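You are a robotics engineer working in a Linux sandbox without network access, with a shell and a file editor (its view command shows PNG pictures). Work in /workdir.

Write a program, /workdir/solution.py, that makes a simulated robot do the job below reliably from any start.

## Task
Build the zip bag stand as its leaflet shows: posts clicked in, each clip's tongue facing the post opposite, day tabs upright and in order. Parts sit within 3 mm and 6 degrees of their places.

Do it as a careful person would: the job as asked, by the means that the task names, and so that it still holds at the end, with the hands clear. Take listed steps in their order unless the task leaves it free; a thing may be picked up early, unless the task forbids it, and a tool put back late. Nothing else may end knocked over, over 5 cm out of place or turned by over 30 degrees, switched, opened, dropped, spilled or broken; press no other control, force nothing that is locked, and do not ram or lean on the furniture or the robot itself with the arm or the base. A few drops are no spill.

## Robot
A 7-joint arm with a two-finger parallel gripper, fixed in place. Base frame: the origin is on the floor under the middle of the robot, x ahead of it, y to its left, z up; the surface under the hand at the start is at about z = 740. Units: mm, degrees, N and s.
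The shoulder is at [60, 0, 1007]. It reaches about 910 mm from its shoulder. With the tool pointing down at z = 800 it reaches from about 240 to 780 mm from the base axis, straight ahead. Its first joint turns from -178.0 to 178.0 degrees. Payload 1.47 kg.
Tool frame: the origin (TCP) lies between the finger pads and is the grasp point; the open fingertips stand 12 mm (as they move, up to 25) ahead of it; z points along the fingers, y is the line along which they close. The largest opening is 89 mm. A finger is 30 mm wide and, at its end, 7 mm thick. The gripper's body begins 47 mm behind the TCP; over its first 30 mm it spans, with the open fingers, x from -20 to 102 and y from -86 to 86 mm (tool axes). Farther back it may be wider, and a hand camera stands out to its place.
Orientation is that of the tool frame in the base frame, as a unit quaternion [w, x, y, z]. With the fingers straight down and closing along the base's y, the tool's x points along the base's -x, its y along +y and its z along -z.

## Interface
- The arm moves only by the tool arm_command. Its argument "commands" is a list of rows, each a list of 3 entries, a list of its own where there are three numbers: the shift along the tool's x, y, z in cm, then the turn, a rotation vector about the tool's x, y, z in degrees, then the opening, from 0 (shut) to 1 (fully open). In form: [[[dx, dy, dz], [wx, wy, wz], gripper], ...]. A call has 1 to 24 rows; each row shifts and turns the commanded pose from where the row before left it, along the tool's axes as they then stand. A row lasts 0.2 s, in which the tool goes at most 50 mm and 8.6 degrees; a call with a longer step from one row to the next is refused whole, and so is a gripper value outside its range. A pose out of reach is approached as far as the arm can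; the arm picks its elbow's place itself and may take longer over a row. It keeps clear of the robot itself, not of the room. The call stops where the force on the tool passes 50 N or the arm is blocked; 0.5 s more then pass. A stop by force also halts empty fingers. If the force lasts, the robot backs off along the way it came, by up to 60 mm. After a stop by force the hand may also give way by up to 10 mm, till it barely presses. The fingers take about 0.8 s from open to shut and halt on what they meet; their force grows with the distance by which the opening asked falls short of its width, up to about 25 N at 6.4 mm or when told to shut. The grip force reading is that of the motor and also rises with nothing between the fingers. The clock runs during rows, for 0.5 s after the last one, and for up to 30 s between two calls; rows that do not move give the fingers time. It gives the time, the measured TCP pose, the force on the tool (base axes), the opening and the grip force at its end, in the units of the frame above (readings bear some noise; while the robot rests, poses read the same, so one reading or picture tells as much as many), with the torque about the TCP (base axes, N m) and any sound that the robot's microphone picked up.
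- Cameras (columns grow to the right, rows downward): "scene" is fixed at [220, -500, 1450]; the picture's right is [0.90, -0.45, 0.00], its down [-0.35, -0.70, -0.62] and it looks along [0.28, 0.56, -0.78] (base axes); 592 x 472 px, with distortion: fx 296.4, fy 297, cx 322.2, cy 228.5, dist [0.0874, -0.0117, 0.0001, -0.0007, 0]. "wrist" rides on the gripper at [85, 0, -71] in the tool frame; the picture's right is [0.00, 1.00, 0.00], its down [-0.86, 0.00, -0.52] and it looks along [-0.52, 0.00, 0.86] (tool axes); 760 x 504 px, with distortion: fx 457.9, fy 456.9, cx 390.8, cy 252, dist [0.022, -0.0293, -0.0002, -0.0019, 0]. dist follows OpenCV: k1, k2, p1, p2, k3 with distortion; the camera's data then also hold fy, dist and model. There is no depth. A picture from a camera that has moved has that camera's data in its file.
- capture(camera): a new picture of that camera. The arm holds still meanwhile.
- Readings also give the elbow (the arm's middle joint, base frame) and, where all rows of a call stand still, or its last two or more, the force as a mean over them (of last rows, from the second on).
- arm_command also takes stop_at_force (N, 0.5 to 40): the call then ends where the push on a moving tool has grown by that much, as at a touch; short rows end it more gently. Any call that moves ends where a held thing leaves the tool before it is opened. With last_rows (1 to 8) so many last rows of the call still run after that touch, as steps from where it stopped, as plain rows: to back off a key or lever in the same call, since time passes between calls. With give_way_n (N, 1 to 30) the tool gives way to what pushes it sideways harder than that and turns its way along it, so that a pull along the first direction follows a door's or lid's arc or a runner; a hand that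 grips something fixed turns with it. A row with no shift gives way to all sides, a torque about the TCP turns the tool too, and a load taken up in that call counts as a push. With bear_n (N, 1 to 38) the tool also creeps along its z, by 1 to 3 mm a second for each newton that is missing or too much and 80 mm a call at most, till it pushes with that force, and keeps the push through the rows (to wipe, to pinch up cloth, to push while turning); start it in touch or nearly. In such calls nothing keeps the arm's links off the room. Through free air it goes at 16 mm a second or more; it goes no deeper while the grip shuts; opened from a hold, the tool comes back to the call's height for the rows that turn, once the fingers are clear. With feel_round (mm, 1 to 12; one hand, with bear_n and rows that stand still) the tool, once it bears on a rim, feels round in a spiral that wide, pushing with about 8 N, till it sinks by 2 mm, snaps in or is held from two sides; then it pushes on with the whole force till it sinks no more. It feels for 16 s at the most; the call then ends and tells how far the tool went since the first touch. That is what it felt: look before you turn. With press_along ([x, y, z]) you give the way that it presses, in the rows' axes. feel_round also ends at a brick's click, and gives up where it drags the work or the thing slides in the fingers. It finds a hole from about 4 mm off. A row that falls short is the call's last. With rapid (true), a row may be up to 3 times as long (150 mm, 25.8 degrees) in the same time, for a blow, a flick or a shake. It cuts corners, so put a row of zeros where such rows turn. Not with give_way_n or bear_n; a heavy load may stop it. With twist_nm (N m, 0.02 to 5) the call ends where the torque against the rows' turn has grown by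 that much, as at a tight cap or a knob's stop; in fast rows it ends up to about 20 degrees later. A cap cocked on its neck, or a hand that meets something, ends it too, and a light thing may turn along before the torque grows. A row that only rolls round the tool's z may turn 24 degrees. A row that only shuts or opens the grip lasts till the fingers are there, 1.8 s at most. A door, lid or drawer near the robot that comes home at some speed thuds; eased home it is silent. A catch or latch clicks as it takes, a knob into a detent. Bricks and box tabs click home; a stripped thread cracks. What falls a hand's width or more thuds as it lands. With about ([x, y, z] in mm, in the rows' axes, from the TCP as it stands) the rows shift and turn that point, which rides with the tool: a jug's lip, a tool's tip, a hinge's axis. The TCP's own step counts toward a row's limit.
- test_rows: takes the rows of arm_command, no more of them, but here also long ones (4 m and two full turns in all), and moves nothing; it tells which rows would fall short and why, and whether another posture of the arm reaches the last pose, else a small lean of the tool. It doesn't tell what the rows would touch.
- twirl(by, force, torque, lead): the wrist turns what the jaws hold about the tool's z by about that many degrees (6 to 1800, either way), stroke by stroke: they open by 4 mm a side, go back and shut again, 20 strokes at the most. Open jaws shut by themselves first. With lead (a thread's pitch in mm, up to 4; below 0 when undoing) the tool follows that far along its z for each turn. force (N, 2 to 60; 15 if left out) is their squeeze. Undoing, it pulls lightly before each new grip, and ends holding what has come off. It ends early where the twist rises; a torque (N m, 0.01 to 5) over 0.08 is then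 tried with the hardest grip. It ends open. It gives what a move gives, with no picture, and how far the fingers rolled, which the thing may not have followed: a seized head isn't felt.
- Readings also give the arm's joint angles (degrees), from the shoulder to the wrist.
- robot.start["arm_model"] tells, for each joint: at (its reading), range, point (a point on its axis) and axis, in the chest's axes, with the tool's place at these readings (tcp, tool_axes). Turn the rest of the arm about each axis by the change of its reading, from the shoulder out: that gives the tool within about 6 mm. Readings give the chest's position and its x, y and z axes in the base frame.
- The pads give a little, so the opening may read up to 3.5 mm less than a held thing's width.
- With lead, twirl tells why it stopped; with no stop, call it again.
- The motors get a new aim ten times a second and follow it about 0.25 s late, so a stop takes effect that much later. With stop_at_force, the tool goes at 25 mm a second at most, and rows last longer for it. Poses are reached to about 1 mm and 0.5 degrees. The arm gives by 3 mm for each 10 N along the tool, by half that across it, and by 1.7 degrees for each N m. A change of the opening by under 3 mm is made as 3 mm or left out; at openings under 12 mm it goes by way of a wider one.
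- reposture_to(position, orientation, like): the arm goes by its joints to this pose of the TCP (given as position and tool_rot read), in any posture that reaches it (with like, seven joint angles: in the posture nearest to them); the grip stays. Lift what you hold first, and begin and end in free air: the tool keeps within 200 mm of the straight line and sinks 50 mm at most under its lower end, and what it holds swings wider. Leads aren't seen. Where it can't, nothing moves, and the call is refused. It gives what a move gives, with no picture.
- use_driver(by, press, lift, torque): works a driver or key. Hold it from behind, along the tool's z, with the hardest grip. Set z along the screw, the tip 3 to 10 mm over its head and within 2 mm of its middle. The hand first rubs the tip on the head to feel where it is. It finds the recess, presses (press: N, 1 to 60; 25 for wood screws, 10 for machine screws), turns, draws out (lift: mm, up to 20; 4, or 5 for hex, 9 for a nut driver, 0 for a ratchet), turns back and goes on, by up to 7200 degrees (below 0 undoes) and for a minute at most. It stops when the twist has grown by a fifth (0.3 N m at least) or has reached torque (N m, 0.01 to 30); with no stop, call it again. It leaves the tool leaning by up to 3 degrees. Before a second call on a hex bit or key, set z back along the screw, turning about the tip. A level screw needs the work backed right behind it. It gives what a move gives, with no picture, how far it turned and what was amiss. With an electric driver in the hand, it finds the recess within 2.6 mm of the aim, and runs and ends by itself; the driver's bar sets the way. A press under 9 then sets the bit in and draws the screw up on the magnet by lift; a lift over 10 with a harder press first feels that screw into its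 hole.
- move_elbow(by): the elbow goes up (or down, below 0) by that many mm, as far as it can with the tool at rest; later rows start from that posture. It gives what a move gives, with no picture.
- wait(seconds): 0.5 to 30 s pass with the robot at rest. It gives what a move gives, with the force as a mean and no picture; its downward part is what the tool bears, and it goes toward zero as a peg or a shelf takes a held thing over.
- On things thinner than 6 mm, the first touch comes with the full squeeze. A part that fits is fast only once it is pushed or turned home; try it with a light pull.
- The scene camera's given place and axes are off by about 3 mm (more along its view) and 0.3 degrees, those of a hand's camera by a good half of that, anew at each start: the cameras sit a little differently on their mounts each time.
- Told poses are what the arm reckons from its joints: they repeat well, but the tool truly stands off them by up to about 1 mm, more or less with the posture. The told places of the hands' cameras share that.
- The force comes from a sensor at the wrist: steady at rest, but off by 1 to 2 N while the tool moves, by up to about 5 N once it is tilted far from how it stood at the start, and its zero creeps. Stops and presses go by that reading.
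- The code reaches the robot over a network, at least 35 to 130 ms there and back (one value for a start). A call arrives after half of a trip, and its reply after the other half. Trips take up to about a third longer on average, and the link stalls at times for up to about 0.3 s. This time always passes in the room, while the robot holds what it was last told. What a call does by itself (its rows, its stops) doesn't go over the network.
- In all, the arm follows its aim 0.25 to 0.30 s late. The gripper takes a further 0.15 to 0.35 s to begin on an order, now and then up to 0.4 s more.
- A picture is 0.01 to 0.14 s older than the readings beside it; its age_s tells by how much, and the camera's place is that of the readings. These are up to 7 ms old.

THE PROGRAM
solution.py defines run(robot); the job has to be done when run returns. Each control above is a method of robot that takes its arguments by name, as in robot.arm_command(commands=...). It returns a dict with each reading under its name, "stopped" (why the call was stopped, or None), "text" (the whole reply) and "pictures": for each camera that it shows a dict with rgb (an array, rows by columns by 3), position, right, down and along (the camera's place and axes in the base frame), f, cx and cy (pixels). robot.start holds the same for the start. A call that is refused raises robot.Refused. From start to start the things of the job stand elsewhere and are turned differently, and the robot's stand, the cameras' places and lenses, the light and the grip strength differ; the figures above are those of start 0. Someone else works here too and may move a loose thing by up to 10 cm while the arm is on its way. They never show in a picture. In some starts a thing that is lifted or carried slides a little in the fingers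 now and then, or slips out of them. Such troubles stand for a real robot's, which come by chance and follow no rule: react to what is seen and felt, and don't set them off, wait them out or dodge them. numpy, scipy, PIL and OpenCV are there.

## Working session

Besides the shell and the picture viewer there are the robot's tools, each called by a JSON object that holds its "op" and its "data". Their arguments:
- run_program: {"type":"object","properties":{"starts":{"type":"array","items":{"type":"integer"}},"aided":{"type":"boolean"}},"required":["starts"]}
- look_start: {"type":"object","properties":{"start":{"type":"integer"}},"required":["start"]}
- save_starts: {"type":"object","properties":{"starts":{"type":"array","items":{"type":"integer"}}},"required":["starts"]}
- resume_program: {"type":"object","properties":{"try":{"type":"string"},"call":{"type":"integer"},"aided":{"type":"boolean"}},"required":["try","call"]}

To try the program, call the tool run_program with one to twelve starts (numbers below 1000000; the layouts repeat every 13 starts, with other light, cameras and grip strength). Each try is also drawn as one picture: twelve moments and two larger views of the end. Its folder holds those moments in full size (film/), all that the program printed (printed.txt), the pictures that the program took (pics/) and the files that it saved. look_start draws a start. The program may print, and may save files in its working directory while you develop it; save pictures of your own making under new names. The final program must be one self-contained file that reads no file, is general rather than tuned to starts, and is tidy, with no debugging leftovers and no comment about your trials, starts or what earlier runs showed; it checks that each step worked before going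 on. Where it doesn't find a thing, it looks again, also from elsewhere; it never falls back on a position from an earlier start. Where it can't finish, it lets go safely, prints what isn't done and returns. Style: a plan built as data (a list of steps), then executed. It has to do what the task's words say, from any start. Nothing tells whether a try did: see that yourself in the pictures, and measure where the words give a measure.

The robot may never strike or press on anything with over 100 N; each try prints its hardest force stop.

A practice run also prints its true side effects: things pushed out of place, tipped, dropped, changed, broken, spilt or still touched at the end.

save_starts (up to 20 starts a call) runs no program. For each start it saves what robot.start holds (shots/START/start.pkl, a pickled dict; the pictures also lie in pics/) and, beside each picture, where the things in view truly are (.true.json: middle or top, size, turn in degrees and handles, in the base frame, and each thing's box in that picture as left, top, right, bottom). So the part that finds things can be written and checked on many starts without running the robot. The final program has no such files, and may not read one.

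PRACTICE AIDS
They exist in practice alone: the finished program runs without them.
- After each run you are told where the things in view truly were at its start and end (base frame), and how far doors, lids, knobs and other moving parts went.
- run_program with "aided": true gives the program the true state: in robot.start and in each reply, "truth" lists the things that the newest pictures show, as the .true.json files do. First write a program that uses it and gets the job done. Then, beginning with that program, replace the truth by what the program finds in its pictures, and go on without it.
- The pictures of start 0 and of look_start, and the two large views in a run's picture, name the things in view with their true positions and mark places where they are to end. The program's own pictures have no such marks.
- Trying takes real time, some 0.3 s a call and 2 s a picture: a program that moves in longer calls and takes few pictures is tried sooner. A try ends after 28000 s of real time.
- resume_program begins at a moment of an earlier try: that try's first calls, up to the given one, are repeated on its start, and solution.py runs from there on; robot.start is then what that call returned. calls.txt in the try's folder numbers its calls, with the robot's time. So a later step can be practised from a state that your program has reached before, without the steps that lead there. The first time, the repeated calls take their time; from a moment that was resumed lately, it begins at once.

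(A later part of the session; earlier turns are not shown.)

```bash
cd /workdir; cat src/60_grasp.py
```

```text
# ---------------------------------------------------------------- grasps

HOVER, CLEARING = 70, 100
COSTLIEST = 40
DEPTHS = (5, 7.5, 10, 14, 21, 34, 48)
MISFITS = sorted(itertools.product((0, -15, 15, -30, 30), (0, -7, 7, -14, 14)), key=lambda misfit: abs(misfit[0]) + 2 * abs(misfit[1]))
Grasp = namedtuple("Grasp", "thing pick hold goal width opening cost")


def lies_flat(shape, pose):
    """Whether a part lies so low that the fingertips have to touch what it lies on."""
    return shape in TABS and abs(pose[2, 1]) > 0.99


def holds(shape, pose, axis, width, fineness):
    """The tool's poses, in a part's frame, at which the pads hold the part across one of its axes.

    The part lies at the given pose. The middles of the pads' contacts and the holds' costs come with them.
    """
    closing, flat = np.eye(3)[axis], lies_flat(shape, pose)
    upward = np.abs(pose[2, :3]).argmax()
    down = -np.eye(3)[upward] * np.sign(pose[2, upward])
    level = frame(axes=np.array([np.cross(closing, down), closing, down]).T)
    solids, skin = placed(inverse(level), shape.solids), placed(inverse(level), shape.skin)
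    face = grid(spaced(skin[:, 0].min(), skin[:, 0].max(), 1.5), [0], spaced(skin[:, 2].min(), skin[:, 2].max(), 1.5))
    face = face[(outside(face + (width / 2 - 0.3) * Y, solids) < 0) & (outside(face + (width / 2 + 0.3) * Y, solids) > 0)]
    offsets = np.linspace(face[:, 0].min() - 8, face[:, 0].max() + 8, 16 * fineness + 1)
    tilt, offset, depth = grid(np.linspace(-75, 75, 10 * fineness + 1), offsets, DEPTHS).T

    def tool():
        height = face[:, 2].min() + depth - 15 * np.abs(np.sin(np.radians(tilt)))
        return frame(np.c_[offset, 0 * offset, height]) @ spin(Y, tilt) @ frame(-fingertip(width) * Z)

    lowest = placed(pose @ level @ tool(), fingers(width)[:2].reshape(-1, 3))[..., 2].min(1)
    ground = max(TABLE, placed(pose, shape.corners)[:, 2].min()) + (0 if flat else 1.5)
    depth = depth - np.maximum(0, ground - lowest) / abs(pose[2, upward])
    tilt, offset, depth = np.unique(np.round(np.c_[tilt, offset, depth], 2), axis=0).T
    tools = tool()

    def between_pads(points, margin):
        x, _, z = np.moveaxis(np.float32(placed(inverse(tools), points)), -1, 0)
        return (np.abs(x) < 15 + margin) & (z < fingertip(width) + margin) & (z > fingertip(width) - 36 - 4 * margin)

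    touched = between_pads(face, 0)
    area = 1.5 ** 2 * touched.sum(1)
    contacts = touched @ face / np.maximum(1, touched.sum(1, keepdims=True))
    needed = 12 if flat else 70
    usable = (area > needed) & ~between_pads(skin[np.abs(skin[:, 1]) > width / 2 + 0.5], 3).any(1)
    lever = np.linalg.norm(contacts, axis=1) / (shape.radius + 15)
    costs = (1.85 * needed / (area + 1)) ** 2 + 2 * lever ** 2 + 1.5 * ((axis, width) != shape.grips[0])
    tools, contacts, costs = level @ tools[usable], placed(level, contacts[usable]), costs[usable]
    tools, contacts, costs = np.vstack([tools, tools @ HALF_TURN]), np.vstack([contacts, contacts]), np.r_[costs, costs]
    costs += (62 / np.linalg.norm(((tools @ CAMERA)[:, :3, 3] - contacts)[:, :2], axis=1)) ** 4
    centres, radii = hand_balls(width, 8)
    free = Obstacles(shape.skin, -np.inf).gap(placed(tools, centres), radii, 4) >= 4
    return tools[free], contacts[free], costs[free]


def lean(tools):
    """What it costs that the fingers do not point straight down."""
    return (np.degrees(np.arccos(np.clip(-tools[..., 2, 2], -1, 1))) / 55) ** 4


def looks_down(tools):
    """Whether the hand camera shows what lies under the tool."""
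    return (tools @ CAMERA)[..., 2, 2] < -0.47


def crowding(tools, width, *obstacles):
    """What it costs that the hand has little room; infinite where it has none. The fingers' ends need less than the rest."""
    (tips, tip_radii), (rest, rest_radii) = hand_balls(width, 0, 4), hand_balls(width, 4)
    room = np.min([some.gap(placed(tools, tips), tip_radii, 6) for some in obstacles], axis=0)
    room = np.minimum(room, obstacles[0].room(placed(tools, rest), rest_radii, 12) / 2)
    return np.where(room > 0.3, ((6 - room) / 3) ** 2, np.inf)


def hazard(tools, width, hazards):
    """What it costs that the hand comes near things that it might knock over."""
    centres, radii = hand_balls(width)
    return ((10 - hazards.gap(placed(tools, centres), radii, 10)) / 2.8) ** 2


def discredit(tools, failures, vicinity):
    """What it costs that a pose has failed before, or another in its vicinity."""
    return sum(4 * ((distance < 15) & (angle < 20)) + 1.5 * (distance < vicinity)
               for distance, angle in (apart(tools, failure) for failure in failures))


def way_up_is_free(tool, width, lift, obstacles):
    centres, radii = hand_balls(width)
    return obstacles.gap(placed(raised(tool, np.arange(6.0, lift + 6, 6)), centres), radii, 1).min() > 0.2


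def placings(tools, width, goals, obstacles, kinematics, tolls=0):
    """For the holds that can set a part at one of the goal poses: the hold's index, the goal and the cost with the goal's toll."""
    hold, goal = np.int32(grid(range(len(tools)), range(len(goals))).reshape(-1, 2)).T
    puts = goals[goal] @ tools[hold]
    costs = np.where((puts[:, 2, 2] < -0.2) & kinematics.in_reach(raised(puts, CLEARING)), lean(puts), np.inf)
    costs += 5 * ~looks_down(puts) + np.broadcast_to(tolls, len(goals))[goal]
    costs[placed(puts, fingers(width)[:2].reshape(-1, 3))[..., 2].min(1, initial=np.inf) < TABLE + 1] = np.inf
    for opening in (width + 10, width):
        some = np.isfinite(costs)
        costs[some] += crowding(puts[some], opening, obstacles) / 2
    some = np.isfinite(costs)
    return hold[some], goals[goal[some]], costs[some]


def plan_grasp(thing, goals, world, arm, limit=COSTLIEST, fineness=1, tolls=0):
    """The cheapest grasp, under the limit, that takes a part from where it lies to one of the goal poses.

    The fingers may meet the part a little askew and turn it as they shut. Each failure nearby makes room count for more.
    """
    shape, pose, kinematics, best = thing.shape, thing.pose, arm.kinematics, None
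    others, own = world.obstacles([thing]), Obstacles(placed(pose, shape.skin), TABLE)
    wariness = 1 + sum(apart(pose, failure)[0] < shape.radius + 30 for failure in world.failed_grasps)
    centres, radii = balls(shape.solids)
    free = others.tree.query(placed(pose, centres))[0] > radii + 2
    for axis, width in shape.grips:
        if abs(pose[2, axis]) > 0.5:
            continue
        tools, contacts, hold_costs = holds(shape, pose, axis, width, fineness)
        hold, goal, put_costs = placings(tools, width, goals, others, kinematics, tolls)
        tools, pivots, costs = tools[hold], frame(placed(pose, contacts[hold])), hold_costs[hold] + put_costs
        if shape in TABS and pose[2, 2] > 0.9:
            costs += 3 * (goal[:, :3, 1] @ pose[:3, 1] < 0)
        for (skew, roll), gap in itertools.product(MISFITS, (7, 3)):
            misfit = (skew / 15) ** 2 + abs(roll) / 5 + 1.5 * bool(skew) + bool(roll)
            if costs.min(initial=np.inf) + misfit > limit:
                continue
            opening = width / np.cos(np.radians(skew)) + 36 * np.tan(np.radians(abs(skew))) + 14 * np.tan(np.radians(abs(roll))) + 2 * gap
            settled = pivots @ spin(Z, skew) @ spin(np.cross(pose[:3, axis], Z), roll) @ inverse(pivots) @ pose
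            picks = settled @ tools
            tips = np.vstack([fingers(width)[:2], fingers(min(opening, WIDEST))[:2]]).reshape(-1, 3)
            slack = 3 if lies_flat(shape, pose) else 0
            rise = np.maximum(0, TABLE + 1.3 - slack - placed(picks, tips)[..., 2].min(1, initial=np.inf))
            picks = raised(picks, rise)
            totals = costs + lean(picks) + rise / 3 + misfit
            totals += discredit(picks, world.failed_grasps, shape.radius + 10)
            some = np.nonzero((totals < limit) & (rise < 6) & (opening < WIDEST) & kinematics.in_reach(raised(picks, HOVER)))[0]
            if skew or roll:
                some = some[others.gap(placed(settled[some], centres[free]), radii[free], 1) > 0]
            totals[some] += wariness * crowding(raised(picks[some], slack), opening, others, own)
            some = some[totals[some] < limit]
            totals[some] += crowding(raised(picks[some], slack), width, others) / 4 + hazard(picks[some], opening, world.hazards)
            for index in some[np.argsort(totals[some])][:12]:
                put, total = goal[index] @ tools[index], totals[index]
                if total < limit and way_up_is_free(picks[index], opening, HOVER, others) and way_up_is_free(put, width + 10, CLEARING, others):
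                    posture, strain = kinematics.column(picks[index], HOVER, others, arm.joints)
                    if total + strain < limit + 1:
                        total += strain + kinematics.column(put, CLEARING, others, posture)[1] - 2
                        if total < limit:
                            best = Grasp(thing, picks[index], inverse(settled[index]) @ picks[index], goal[index], width, opening, total)
                            limit = total - 0.2
    return best


def level_shifts(distances):
    return np.vstack([distance * rotation(Z, np.arange(0.0, 360, 30))[:, 0] for distance in distances])


# ---------------------------------------------------------------- nudges

Nudge = namedtuple("Nudge", "tool shift on_top place")
POKES = np.array([spin(Z, yaw) @ spin(X, 180) @ spin(Y, tilt) @ spin(X, roll) @ frame((15 * np.sign(tilt), -7 * np.sign(roll), -fingertip(0)))
                  for yaw, tilt, roll in grid(range(0, 360, 30), (0, -25, 25, -45, 45, -60, 60), (0, -20, 20))])


def shoved(thing, point, shift):
    """The poses through which a part goes when a point on its side is pushed by a level shift."""
    poses, inertia = [thing.pose], dot(thing.shape.skin, thing.shape.skin).mean()
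    for here, there in itertools.pairwise(np.linspace(point, point + shift, 13)):
        lever = (here - poses[-1][:3, 3]) * [1, 1, 0]
        turn = np.degrees(np.cross(lever, there - here)[2] / (lever @ lever + inertia))
        poses.append(frame(there) @ spin(Z, turn) @ frame(-here) @ poses[-1])
    return np.array(poses)


def pokes(thing, points, away):
    """The poses in which the shut fingers stand just clear of a part, backed away from points on it by one of the given shifts."""
    tools, (centres, radii) = (frame(points)[:, None] @ POKES).reshape(-1, 4, 4), hand_balls(0, 0, 8)
    backed = frame(away)[:, None] @ tools
    clear = Obstacles(placed(thing.pose, thing.shape.skin), TABLE).gap(placed(backed, centres), radii, 2) >= 2
    return backed[clear.argmax(0), np.arange(len(tools))][clear.any(0)]


def ways_to_move(thing):
    """The part's paths when it is drawn along by its top or pushed at a side, each with the fingers' shift and first poses."""
    points, normals = placed(thing.pose, thing.shape.patches), turned(thing.pose, thing.shape.patch_normals)
    tops, ground = points[(normals[:, 2] > 0.7) & ~thing.shape.patch_dark], thing.solids[..., 2].min()
    if len(tops):
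        tools = pokes(thing, tops[np.linspace(0, len(tops) - 1, 12).astype(int)], [3 * Z])
        for shift in level_shifts((25, 50, 80, 120)):
            yield frame(np.linspace(0 * shift, shift, 13)) @ thing.pose, shift, True, tools
    sides = np.nonzero((np.abs(normals[:, 2]) < 0.1) & (np.abs(points[:, 2] - ground - 9) < 3))[0]
    for index in sides[np.linspace(0, len(sides) - 1, min(20, len(sides))).astype(int)] if abs(thing.pose[2, 2]) < 0.1 else []:
        point, away = np.r_[points[index, :2], ground + 3], unit(normals[index] * [1, 1, 0])
        tools = pokes(thing, point[None], np.arange(3, 45, 3)[:, None] * away)
        for length in (25, 45, 65):
            yield shoved(thing, point, -length * away), -(length + 3) * away, False, tools


def plan_nudge(thing, world, arm, limit):
    """The cheapest way, under the limit, in which the shut fingers can move a part to where it is easy to take."""
    shape, kinematics, others, best = thing.shape, arm.kinematics, world.obstacles([thing]), None
    hollow, (centres, radii), options = world.obstacles([thing], hollow=True), balls(shape.solids, 4), []
    grips = [(width, holds(shape, thing.pose, axis, width, 1)) for axis, width in shape.grips if abs(thing.pose[2, axis]) < 0.5]
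    for path, shift, on_top, tools in ways_to_move(thing):
        spheres = placed(raised(path, 3), centres)
        gaps, cost = hollow.gap(spheres, radii, 0.5), float(COSTLIEST)
        if gaps.min() > gaps[0] - 1 and path[-1, 0, 3] > 340:
            for width, (grip, _, hold_costs) in grips:
                some = kinematics.in_reach(raised(frame(25 * unit(path[-1, :3, 3] * [1, 1, 0])) @ path[-1] @ grip, HOVER))
                picks = path[-1] @ grip[some]
                cost = (hold_costs[some] + lean(picks) + crowding(raised(picks, 2), width + 14, others)
                        + hazard(picks, width + 14, world.hazards)).min(initial=cost)
            nearness = 12 - world.hazards.gap(spheres, radii, 12)
            options.append((cost + (nearness.max() - nearness[0]) / 2 - np.linalg.norm(shift) / 100, shift, on_top, tools, path[-1, :3, 3]))
    for gain, shift, on_top, tools, place in sorted(options, key=lambda option: option[0])[:16]:
        levers = np.linalg.norm((placed(tools, fingertip(0) * Z[None])[:, 0] - thing.place)[:, :2], axis=1) / shape.radius
        totals = gain + lean(tools) + 3 * np.abs(tools[:, 2, 1]) + (3 * levers if on_top else 1) + discredit(tools, world.failed_grasps, 0)
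        ways = frame(np.linspace(0 * shift, shift, 7))[:, None] @ tools
        some = np.nonzero(kinematics.in_reach(raised(ways, HOVER)).all(0))[0]
        for way in ways:
            some = some[totals[some] < limit]
            totals[some] += (crowding(way[some], 0, others) + hazard(way[some], 0, world.hazards)) / 3
        for index in some[np.argsort(totals[some])][:10]:
            ends, total = ways[[0, -1], index], totals[index]
            if total < limit and all(way_up_is_free(end, 0, HOVER, others) for end in ends):
                total += max(kinematics.column(end, HOVER, others, arm.joints)[1] for end in ends)
                if total < limit:
                    best, limit = Nudge(tools[index], shift, on_top, place), total - 0.5
    return best
```

```bash
cd /workdir; sed -n 1,270p src/70_build.py
```

```text
# ---------------------------------------------------------------- the job

Step = namedtuple("Step", "what shape seat entry push")
SIDES, ROWS = dict(zip(COLUMNS, ("left", "middle", "right"))), {FAR: "back", NEAR: "front"}

# The leaflet's steps in order: the part's seat in the base's frame, how far it slides in, and the push that ends it.
# A tab stands loose in its slot, so it is only set down.
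PLAN = (
    [Step(f"{ROWS[y]} {SIDES[x]} post", POST, frame((x, y, 83)), 20, 24) for y in ROWS for x in SIDES]
    + [Step(f"{ROWS[y]} rail", RAIL, frame((0, y, 81)), 74, 8) for y in ROWS]
    + [Step(f"{ROWS[y]} {SIDES[x]} clip", CLIP, frame((x, y, 139.6)) @ facing @ frame(-3.95 * Y), 22, 12)
       for y, facing in ((FAR, SAME), (NEAR, HALF_TURN)) for x in SIDES]
    + [Step(tab.name, tab, frame((x, FRONT, 41)), 12, 0) for tab, x in zip(TABS, COLUMNS)])

NEARLY = np.array([3, 3, 0.3, 0.2, 0.2, 3])
STANDING = np.array([3, 3, 0.5, 0.05, 0.05, 1])
IN_HAND = np.array([8, 0.7, 8, 0.5, 8, 0.5])
SLIDING = np.array([8, 0.7, 8, 0.05, 0.1, 0.05])
SEATED = np.array([2, 2, 2, 2, 2, 2])


class Builder:
    """Looks, picks and seats. While a part is held, grip is its pose in the tool frame."""

    EYE_HEIGHT = 1170

    def __init__(self, robot):
        self.arm, self.world = Arm(robot), World()
        self.held, self.grip, self.held_width, self.misses, self.nudges = None, SAME, 0.0, 0, 0
        self.done, self.doubts = {}, []
        self.chance = np.random.default_rng(0)

    @property
    def load(self):
        """The blocks of the held part in the tool frame."""
        return placed(self.grip, self.held.shape.solids) if self.held else NO_SOLIDS

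    @property
    def body(self):
        return balls(np.vstack([hand(self.arm.opening), self.load]))

    # ------------------------------------------------------------ getting about

    def headroom(self, pose, least, body, obstacles):
        """The lowest height over a pose, from the least on, at which the hand has room all round."""
        heights = least + np.arange(0.0, 110, 10)
        tools = raised(pose, heights)
        room = obstacles.room(placed(tools, body[0]), body[1], 26)
        return heights[np.where(self.arm.kinematics.in_reach(tools), room, -np.inf).argmax()]

    def rise_clear(self, body, obstacles):
        height = self.headroom(self.arm.aim, 0, body, obstacles)
        if height:
            self.arm.feel(raised(self.arm.aim, height), 8, 5)

    def set_opening(self, width):
        """Opens or shuts the empty fingers, after rising till they have room for that."""
        if abs(width - self.arm.opening) > 1:
            sweep = [hand(width)] + [fingers(between) for between in np.linspace(self.arm.opening, width, 5)]
            self.rise_clear(balls(np.vstack(sweep)), self.world.obstacles())
            self.arm.grip(width)

    def go_above(self, pose, lift, obstacles=None):
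        """Takes the tool to a height over a pose, in a posture from which it can go straight down."""
        arm, body, obstacles = self.arm, self.body, obstacles or self.world.obstacles([self.held])
        self.rise_clear(body, obstacles)
        self.check_hold()
        height = self.headroom(pose, lift, body, obstacles)
        if height == lift or arm.kinematics.column(pose, height, obstacles, arm.joints)[0] is None:
            arm.travel(pose, lift, body, obstacles)
        else:
            arm.travel(pose, height, body, obstacles)
            if arm.feel(raised(pose, lift), 5, 5) > 5:
                raise Setback("the way down is not free", pose[:3, 3])

    # ------------------------------------------------------------ looking

    def look(self, eye, target, heading, obstacles):
        """Takes a picture from an eye point, with the picture's top towards a heading; None if the hand cannot get there."""
        along = unit(target - eye)
        right = unit(np.cross(along, rotation(Z, heading)[:, 0]))
        pose = frame(eye, np.array([right, np.cross(along, right), along]).T) @ inverse(CAMERA)
        centres, radii = self.body
        if obstacles.room(placed(pose, centres), radii, 30) < 30:
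            return None
        try:
            self.go_above(pose, 0, obstacles)
        except NoWay:
            return None
        return self.arm.view(self.load)

    def look_around(self, target, distance, headings):
        obstacles = self.world.obstacles([self.held])
        views = [self.look(target + distance * rotation(Z, heading) @ [0.5, 0, 0.87], target, heading, obstacles) for heading in headings]
        return [view for view in views if view]

    def scan(self, area):
        """Pictures from an uneven grid over an area; where the hand cannot be overhead, it looks from further in."""
        views, obstacles = [], self.world.obstacles([self.held])
        if not self.held:
            self.set_opening(0)
        for row, x in enumerate(spaced(*area[:, 0], 115)):
            for y in spaced(*area[:, 1], 120)[::(-1) ** row]:
                spot = np.array([x, y]) + self.chance.uniform(-22, 22, 2)
                for share in (0, 0.15, 0.3, 0.45):
                    eye = np.r_[spot + share * (Arm.HOME - spot), self.EYE_HEIGHT]
                    view = self.look(eye, np.r_[(spot + eye[:2]) / 2, TABLE], 0, obstacles)
                    if view:
                        views.append(view)
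                        break
        return views

    def survey(self):
        """Maps the table, corrects the camera's place on the hand by the base's edges, and finds the kit."""
        world, arm = self.world, self.arm
        arm.reach(raised(arm.aim, max(0, 1080 - arm.aim[2, 3])))
        views = self.scan(np.array([[380.0, -340], [800, 380]]))
        world.map_walls(views)
        views += self.scan(np.array([[380.0, -580], [800, -340]])) + self.scan(np.array([[800.0, -340], [900, 380]]))
        world.map_walls(views)
        if not world.find_base(views, WORKSPACE):
            raise Setback("the base was not found")
        self.make_map(views, self.look_around(world.base.place, 400, (-130, -65, 65, 130)))

    def make_map(self, views, around):
        world, arm = self.world, self.arm
        arm.errors = calibrate([world.base], views + around, arm.errors, (8, 5, 3, 2, 1.5, 1))
        world.find_parts(views, WORKSPACE)
        arm.errors = calibrate(world.things, views + around, arm.errors, (3, 2, 1.5, 1))
        world.find_parts(views, WORKSPACE)
        cloud = edge_cloud(views)
        world.find_clutter(cloud, WORKSPACE)
        world.scenery = world.foreign(cloud[cloud[:, 2] > TABLE])

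    def rescan(self, area):
        """Maps an area anew, and looks closely at parts that are in doubt and at what might be a lost one."""
        world = self.world
        earlier = list(world.things)
        trusted = [thing.pose for thing in earlier if np.linalg.norm(thing.place[:2] - area.mean(0)) > 10]
        views = self.scan(np.clip(area, [[380, -640], [690, -330]], [[590, 130], [900, 440]]))
        if within(world.base.place, area + [[-120], [120]]):
            world.find_base(views, np.clip(area + [[-250], [250]], *WORKSPACE))
        world.find_parts(views, area, self.held, 0.44 if area is WORKSPACE else 0.52)
        cloud = edge_cloud(views)
        world.find_clutter(cloud, area, self.held)
        if not self.held:
            for thing in [thing for thing in world.things if thing.shape.grips and thing.seat is None]:
                distances, angles = apart(np.array(trusted), thing.pose)
                if not ((distances < 4) & (angles < 5)).any():
                    world.find_stray(self.look_closely(thing.place, views), thing.place, thing)
            for thing in earlier:
                if thing.shape in world.lacking and all(apart(thing.pose, other.pose)[0] > 10 for other in world.all(thing.shape)):
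                    world.find_stray(self.look_closely(thing.place, views), thing.place, thing)
            for place in itertools.islice(world.suspects(cloud[within(cloud, area)], views), 4):
                if world.lacking:
                    world.find_stray(self.look_closely(place, views), place)

    def look_closely(self, place, views):
        """Pictures of a place from all sides, made up by the nearest of the given ones."""
        close = self.look_around(place, 250, range(-160, 161, 80)) + self.look_around(place, 320, range(120, -121, -80))
        return views_of(frame(place), close + views, 12)

    def locate_base(self, views):
        """Corrects the base's pose by fresh views."""
        world = self.world
        others = np.vstack([world.solids(world.base.pose, [world.base, self.held] + world.built), placed(self.arm.pose, self.load)])
        match = fit(Assembly(world.built), world.base.pose, views, others, STANDING, reaches=(4, 3, 2, 1.2, 0.8, 0.6))
        if match.support < 0.5:
            raise Setback("the base is not where it was seen", world.base.place)
        world.move_base(match.pose)

    # ------------------------------------------------------------ choosing a grasp

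    def goals(self, step):
        return self.world.base.pose @ step.seat @ step.shape.twins

    def free_spot(self):
        """A place on the table in front of the robot with room around it."""
        spots = grid(range(380, 520, 20), range(-300, 300, 20), [TABLE + 10])
        room = np.minimum(170, self.world.obstacles([self.held]).tree.query(spots)[0])
        return spots[(room - 0.05 * np.linalg.norm(spots[:, :2] - Arm.HOME, axis=1)).argmax()] - 10 * Z

    def layings(self, shape):
        """The poses in which a part may be laid down on a free spot, by its rests, its turns and its twins."""
        turns = frame(self.free_spot()) @ spin(Z, np.arange(0.0, 360, 90))
        return turns[:, None] @ np.array(shape.rests)[:, None, None] @ shape.twins[:2]

    def plan_relay(self, parts, step, limit, fineness):
        """The best grasp that lays a part down where, or in such a way that, it is easier to take to its seat.

        Its cost takes in that of the next grasp. Where there is none, a laying must at least right the part somewhat.
        """
        world, arm, layings, best = self.world, self.arm, self.layings(step.shape), None
        onward = [plan_grasp(Thing(step.shape, pose), self.goals(step), world, arm, 10) for pose in layings[:, :, 0].reshape(-1, 4, 4)]
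        costs = np.repeat([grasp.cost + 2 if grasp else np.inf for grasp in onward], layings.shape[2])
        layings = layings.reshape(-1, 4, 4)
        for part in parts:
            tolls = np.where(np.isinf(costs) & (layings[:, 2, 2] > part.pose[2, 2] + 0.5), 9, costs)
            some = np.isfinite(tolls)
            best = plan_grasp(part, layings[some], world, arm, best.cost - 0.5 if best else limit, fineness, tolls[some]) or best
        return best

    def best_grasp(self, parts, step):
        """The best grasp of any of the parts, and whether it leads straight to the seat. Awkward ones are sought more finely."""
        best, direct = None, False
        for fineness in (1, 3):
            for part in parts:
                grasp = plan_grasp(part, self.goals(step), self.world, self.arm, best.cost - 0.5 if best else COSTLIEST, fineness)
                best, direct = (grasp, True) if grasp else (best, direct)
            if not best or best.cost > 6:
                grasp = self.plan_relay(parts, step, best.cost - 0.5 if best else COSTLIEST, fineness)
                best, direct = (grasp, False) if grasp else (best, direct)
            if best and best.cost < 9:
                break
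        return best, direct

    def choose(self, step):
        """The grasp for a step, and whether it leads straight to the seat.

        Parts by the base go first, as the growing stand hems them in. Where all grasps are bad, a part is moved into the open.
        """
        loose = sorted(self.world.loose(step.shape), key=lambda part: np.linalg.norm(part.place[:2] - Arm.HOME))
        for parts, bearable in ((list(filter(self.world.lies_by_base, loose)), 12), (loose, COSTLIEST)):
            best, direct = self.best_grasp(parts, step) if parts else (None, False)
            for part in parts if not best or best.cost > 12 else []:
                self.nudge(part, best.cost - 3 * self.nudges if best else 2 * COSTLIEST)
            if best and best.cost < bearable:
                return best, direct
        raise Setback(f"no {step.shape.name} can be taken", WORKSPACE)

    def placing(self, goals):
        """The index of the goal that is best reached with the part as it is held, or None."""
        obstacles, hold, costs = self.world.obstacles([self.held]), inverse(self.grip), []
        for goal in goals:
            cost = placings(hold[None], self.held_width, goal[None], obstacles, self.arm.kinematics)[2].min(initial=np.inf)
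            costs.append(cost + self.arm.kinematics.column(goal @ hold, CLEARING, obstacles, self.arm.joints)[1])
        return int(np.argmin(costs)) if np.isfinite(min(costs)) else None

    # ------------------------------------------------------------ taking up and laying down

    def pick(self, grasp):
        """Takes a part up, after a close look at how it lies."""
        arm, world, thing = self.arm, self.world, grasp.thing
        world.failed_grasps.append(grasp.pick)
        self.set_opening(grasp.opening)
        self.go_above(grasp.pick, HOVER)
        match = world.recognise(thing.shape, thing.pose, [arm.view()], [thing], NEARLY, loyalty=0.12)
        if match.support < 0.5:
            raise Setback(f"the {thing.shape.name} is not where it was seen", thing.place)
        (distance, angle), before, thing.pose = apart(match.pose, thing.pose), thing.pose, match.pose
        if distance > 5 or angle > 6:
            raise Setback(f"the {thing.shape.name} lies otherwise than it seemed")
        yaw = Rotation.from_matrix(thing.pose[:3, :3] @ before[:3, :3].T).as_rotvec(degrees=True)[2]
        pick = frame(thing.place) @ spin(Z, yaw) @ frame(-before[:3, 3]) @ grasp.pick
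        arm.reach(raised(pick, HOVER))
        if arm.feel(raised(pick, 6)) > 4:
            raise Setback("the fingers met something", thing.place)
        arm.feel(raised(pick, -5 if lies_flat(thing.shape, thing.pose) else 0), stride=1)
        if arm.reading["stopped"]:
            arm.relax(0.3 - pick[2, 2] * (fingertip(grasp.width) - fingertip(grasp.opening)))
        grip = inverse(arm.aim) @ pick @ inverse(grasp.hold)
        arm.grip(0)
        if not -2.5 < arm.width - grasp.width < 5:
            arm.grip(grasp.opening)
            raise Setback(f"the fingers did not close squarely on the {thing.shape.name}", thing.place)
        self.held, self.grip, self.held_width, self.misses, self.nudges = thing, grip, grasp.width, 0, 0
        world.failed_grasps.pop()
        self.lift()
```

```bash
cd /workdir; sed -n 270,540p src/70_build.py
```

```text
        self.lift()
        self.measure_grip(arm.view())

    def nudge(self, thing, limit):
        """Moves a part into the open with the shut fingers, if there is a way that costs less than the limit."""
        arm, nudge = self.arm, plan_nudge(thing, self.world, self.arm, limit)
        if nudge:
            self.nudges += 1
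            self.world.failed_grasps.append(nudge.tool)
            self.set_opening(0)
            self.go_above(nudge.tool, HOVER)
            if arm.feel(raised(nudge.tool, 3 * nudge.on_top), 3) < 3:
                if nudge.on_top and arm.feel(raised(nudge.tool, -11), 3, 1) > 3:
                    arm.relax()
                    arm.glide(raised(arm.aim, -2))
                arm.feel(frame(nudge.shift) @ arm.aim, 9 if nudge.on_top else 4, 3)
            raise Setback(f"the {thing.shape.name} had to be moved into the open", nudge.place)

    def lift(self):
        """Raises the held part, first drawing it out from under anything that might overhang it."""
        arm, shifts = self.arm, level_shifts(range(0, 61, 10))
        centres, radii = balls(placed(arm.aim, self.load))
        columns = np.linspace(shifts + 12 * Z, shifts + 108 * Z, 9)[:, :, None] + centres
        room = Obstacles(self.world.clutter, TABLE).gap(columns, radii, 16).min(0)
        if room[0] < 6:
            centres, radii = self.body
            ways = np.linspace(shifts / 6, shifts, 6)[:, :, None] + placed(raised(arm.aim, 3), centres)
            free = self.world.obstacles([self.held], hollow=True).gap(ways, radii, 1).min(0) > -1.5
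            shift = shifts[np.where(free, room - 0.1 * np.linalg.norm(shifts, axis=1), -99).argmax()]
            arm.feel(raised(arm.aim, 3))
            arm.feel(frame(shift) @ arm.aim, 6, 3)
        arm.feel(raised(arm.aim, HOVER), 10, 5)
        self.check_hold()

    def check_hold(self):
        if self.held and self.arm.width < self.held_width - 3.5:
            self.world.things.remove(self.held)
            name, self.held = self.held.shape.name, None
            raise Setback(f"the {name} slipped out", self.arm.pose[:3, 3])

    def measure_grip(self, view):
        """Finds how the held part sits between the fingers, trying further afield if it has slid.

        The outline of a small part tells little of its turn, so that has to show clearly to be believed.
        """
        shape, pads, best = self.held.shape, frame((0, 0, 15)), Match(SAME, 0.0)
        slides = sorted(grid((0, -7, 7), (0, -7, 7), (0, -12, 12, -25, 25, -45, 45)), key=lambda slide: np.abs(slide).sum())
        for x, z, angle in slides:
            firm = shape.radius < 50 and not angle
            guess = view.tool @ pads @ frame((x, 0, z)) @ spin(Y, angle) @ inverse(pads) @ self.grip
            match = fit(shape, guess, [view], spread=SLIDING if firm else IN_HAND, axes=view.tool[:3, :3],
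                        reaches=(3, 2, 1.2, 0.8, 0.6))
            merit = match.support - (0.12 if shape.radius < 50 and angle else 0)
            best = Match(match.pose, merit) if merit > best.support + 0.04 else best
            if best.support > 0.72:
                break
        if best.support < 0.45:
            raise Setback(f"the {shape.name} cannot be made out in the fingers")
        self.grip = inverse(view.tool) @ best.pose

    def release(self):
        """Lets the held part go where it is and rises clear of it. Returns a picture taken on the way."""
        arm, thing = self.arm, self.held
        thing.pose, self.held = arm.pose @ self.grip, None
        arm.grip(self.held_width + 10)
        arm.feel(raised(arm.aim, 30), 8, 5)
        view = arm.view()
        arm.feel(raised(arm.aim, CLEARING - 30), 8, 5)
        return view

    def lay_down(self, goal=None):
        """Lays the held part on a free spot, at the given pose or else however suits the grip."""
        arm, thing = self.arm, self.held
        for goals in self.layings(thing.shape) if goal is None else []:
            index = self.placing(goals.reshape(-1, 4, 4))
            if index is not None:
                goal = goals.reshape(-1, 4, 4)[index]
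                break
        if goal is None:
            put = frame(self.free_spot()) @ spin(X, 180)
            goal = put @ self.grip
            goal = raised(goal, TABLE - np.vstack([placed(goal, thing.shape.corners), placed(put, fingers(0)[0])])[:, 2].min())
        put = goal @ inverse(self.grip)
        self.go_above(put, CLEARING)
        arm.feel(raised(put, 4))
        arm.feel(raised(put, -3), 2, 0.7)
        self.check_hold()
        view = self.release()
        match = self.world.recognise(thing.shape, goal, [view], [thing], loyalty=0.12)
        if match.support < 0.5:
            raise Setback(f"the {thing.shape.name} is not seen where it was laid", thing.place)
        thing.pose = match.pose

    # ------------------------------------------------------------ seating

    def line_up(self, step):
        """Brings the held part just over its seat, by pictures that show both. Returns the tool's pose for the seat."""
        arm, twin = self.arm, self.placing(self.goals(step))
        if twin is None:
            raise Setback("the grip does not suit the seat")
        put = self.goals(step)[twin] @ inverse(self.grip)
        self.go_above(put, CLEARING)
        for _ in range(3):
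            arm.feel(raised(put, step.entry + 10), 4, 5)
            self.check_hold()
            view = arm.view()
            self.measure_grip(view)
            if looks_down(put):
                self.locate_base([view])
            before, put = put, self.goals(step)[twin] @ inverse(self.grip)
            distance, angle = apart(before, put)
            if distance < 4 and angle < 3:
                arm.feel(raised(put, step.entry + 7))
                return frame(np.clip(put[:3, 3] - arm.pose[:3, 3], -1.5, 1.5) * [1, 1, 0]) @ put
            if distance > 12 or angle > 10:
                break
            arm.feel(raised(put, step.entry + 20))
        raise Setback("the part or the base has shifted")

    def slide_in(self, step, put):
        """Slides the held part down, feeling round for the way if it catches. Returns the seat's pose if it got well in."""
        arm = self.arm
        arm.feel(raised(put, 2), 5, 2)
        if 5 < arm.pose[2, 3] - put[2, 3] < step.entry + 5:
            arm.feel_round(2.5, 8)
            arm.relax()
            put = raised(arm.aim, put[2, 3] - arm.aim[2, 3])
            if arm.pose[2, 3] - put[2, 3] > 5:
                arm.feel(raised(put, 2), 5, 2)
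        return put if arm.pose[2, 3] - put[2, 3] < max(5, step.entry / 2) else None

    def seat(self, step):
        """Slides the held part into its seat, pushes it home and lets it go. One that jams is drawn out, if it comes freely."""
        arm, thing, over = self.arm, self.held, self.line_up(step)
        put = self.slide_in(step, over)
        self.check_hold()
        if put is None:
            arm.relax()
            if arm.feel(raised(over, step.entry + 15), 7, 2) < 16:
                raise Setback("the part did not find its seat", thing.place if self.misses else None)
            put = raised(arm.aim, over[2, 3] - arm.aim[2, 3])
        if step.push:
            heard = arm.glide(raised(put, -step.push - 2), 1.5, stop_at_force=step.push)
        else:
            heard = arm.glide(raised(put, -2), 0.5, stop_at_force=1.5)
        arm.relax()
        self.check_hold()
        view = self.release()
        self.count_in(step, thing, "snap" in heard)
        pose = self.sighted(step, [view])
        if pose is None or not self.sits(step, pose):
            self.inspect([step], thing.place, 300)

    def count_in(self, step, thing, clicked):
        """Counts a part as built in. A post that was not heard to click is pressed first."""
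        thing.seat, self.done[step.what] = step.seat, thing
        self.world.move_base(self.world.base.pose)
        if step.shape is POST and not clicked:
            self.press(step)

    def press(self, step):
        """Presses on a part's top with the shut fingers."""
        arm, thing, obstacles = self.arm, self.done[step.what], self.world.obstacles()
        top = frame(np.r_[thing.place[:2], thing.solids[..., 2].max() + fingertip(0)])
        tools = top @ spin(Z, np.arange(0.0, 360, 90)) @ spin(X, 180)
        tool = min(tools, key=lambda tool: arm.kinematics.column(tool, 40, obstacles, arm.joints)[1])
        self.set_opening(0)
        self.go_above(tool, 40)
        arm.feel(raised(tool, -2), 4, 2)
        arm.glide(raised(arm.aim, -25), 1.5, stop_at_force=1.4 * step.push)
        arm.relax()
        arm.reach(raised(tool, 50))

    def sits(self, step, pose):
        """Whether a pose is that of a step's seat, as nearly as pictures can tell. A leaning tab may yet lean further."""
        shift, angle = pose[:3, 3] - self.goals(step)[0, :3, 3], apart(pose, self.goals(step))[1].min()
        return np.hypot(*shift[:2]) < 4 and -5 < shift[2] < 2.5 and angle < (6 if step.push else 4.8)

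    def sighted(self, step, views):
        """Where the views show a step's part near its seat, or None."""
        thing = self.done[step.what]
        match = self.world.recognise(thing.shape, thing.pose, views, [thing], SEATED, loyalty=0.12)
        return match.pose if match.support > 0.5 else None

    def inspect(self, steps, target, distance):
        """Looks at built parts from several sides; those that are not at their seats count as loose again."""
        self.set_opening(0)
        views = self.look_around(target, distance, (-160, -115, -60, 0, 60, 115, 160))
        self.locate_base(views)
        poses = [(step, self.sighted(step, views)) for step in steps]
        amiss = [(step, pose) for step, pose in poses if pose is None or not self.sits(step, pose)]
        for step, pose in amiss:
            thing = self.done.pop(step.what)
            thing.seat, thing.pose = None, thing.pose if pose is None else pose
            self.doubts += [thing.place] if pose is None or step.push else []
        if amiss:
            raise Setback("not in its seat: " + ", ".join(step.what for step, _ in amiss))

    # ------------------------------------------------------------ the whole

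    def recover(self):
        """Gets the hand out into the open and looks at the places in doubt."""
        arm = self.arm
        self.check_hold()
        arm.relax()
        arm.feel(raised(arm.aim, np.clip(900 - arm.aim[2, 3], 1, 80)), 12, 5)
        if self.held and self.misses > 1:
            self.doubts.append(self.free_spot())
            self.lay_down()
        while self.doubts:
            place = self.doubts[-1]
            self.rescan(place if place is WORKSPACE else place[:2] + [[-165], [165]])
            self.doubts = [other for other in self.doubts if other is WORKSPACE is not place
                           or place is not WORKSPACE and np.linalg.norm((other - place)[:2]) > 60]

    def do(self, step):
        """Does a step, unless a part is found to be in its seat after all."""
        for thing in self.world.loose(step.shape):
            if not self.held and self.sits(step, thing.pose):
                return self.count_in(step, thing, False)
        while not self.held:
            grasp, direct = self.choose(step)
            self.pick(grasp)
            if not direct:
                self.lay_down(grasp.goal)
        self.seat(step)

    def build(self):
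        """Works through the plan, taking it up again after each setback, till all is checked or too much has gone wrong."""
        setbacks = Counter()
        while setbacks[len(self.done)] < 12:
            try:
                if self.world.floor > TABLE:
                    self.survey()
                elif setbacks:
                    self.recover()
                for step in PLAN:
                    if step.what not in self.done:
                        self.do(step)
                self.inspect(PLAN, self.world.base.place + 70 * Z, 380)
                return True
            except Setback as setback:
                print(f"After {len(self.done)} parts: {setback}")
                self.misses += 1
                setbacks[len(self.done)] += 3 if setback.place is WORKSPACE else 1
                self.doubts += [] if setback.place is None else [setback.place]
        return False

    def withdraw(self):
        """Lays down what is held and takes the hand up and away."""
        if self.held:
            self.lay_down()
        self.go_above(frame((*Arm.HOME, 1050)) @ spin(X, 180), 0)


def run(robot):
    builder = Builder(robot)
    checked = builder.build()
    try:
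        builder.withdraw()
    except Setback as setback:
        print(f"On withdrawing: {setback}")
    missing = [step.what for step in PLAN if step.what not in builder.done]
    print("The stand is built." if checked else "Not done: " + ", ".join(missing + ["the last check"]))
```

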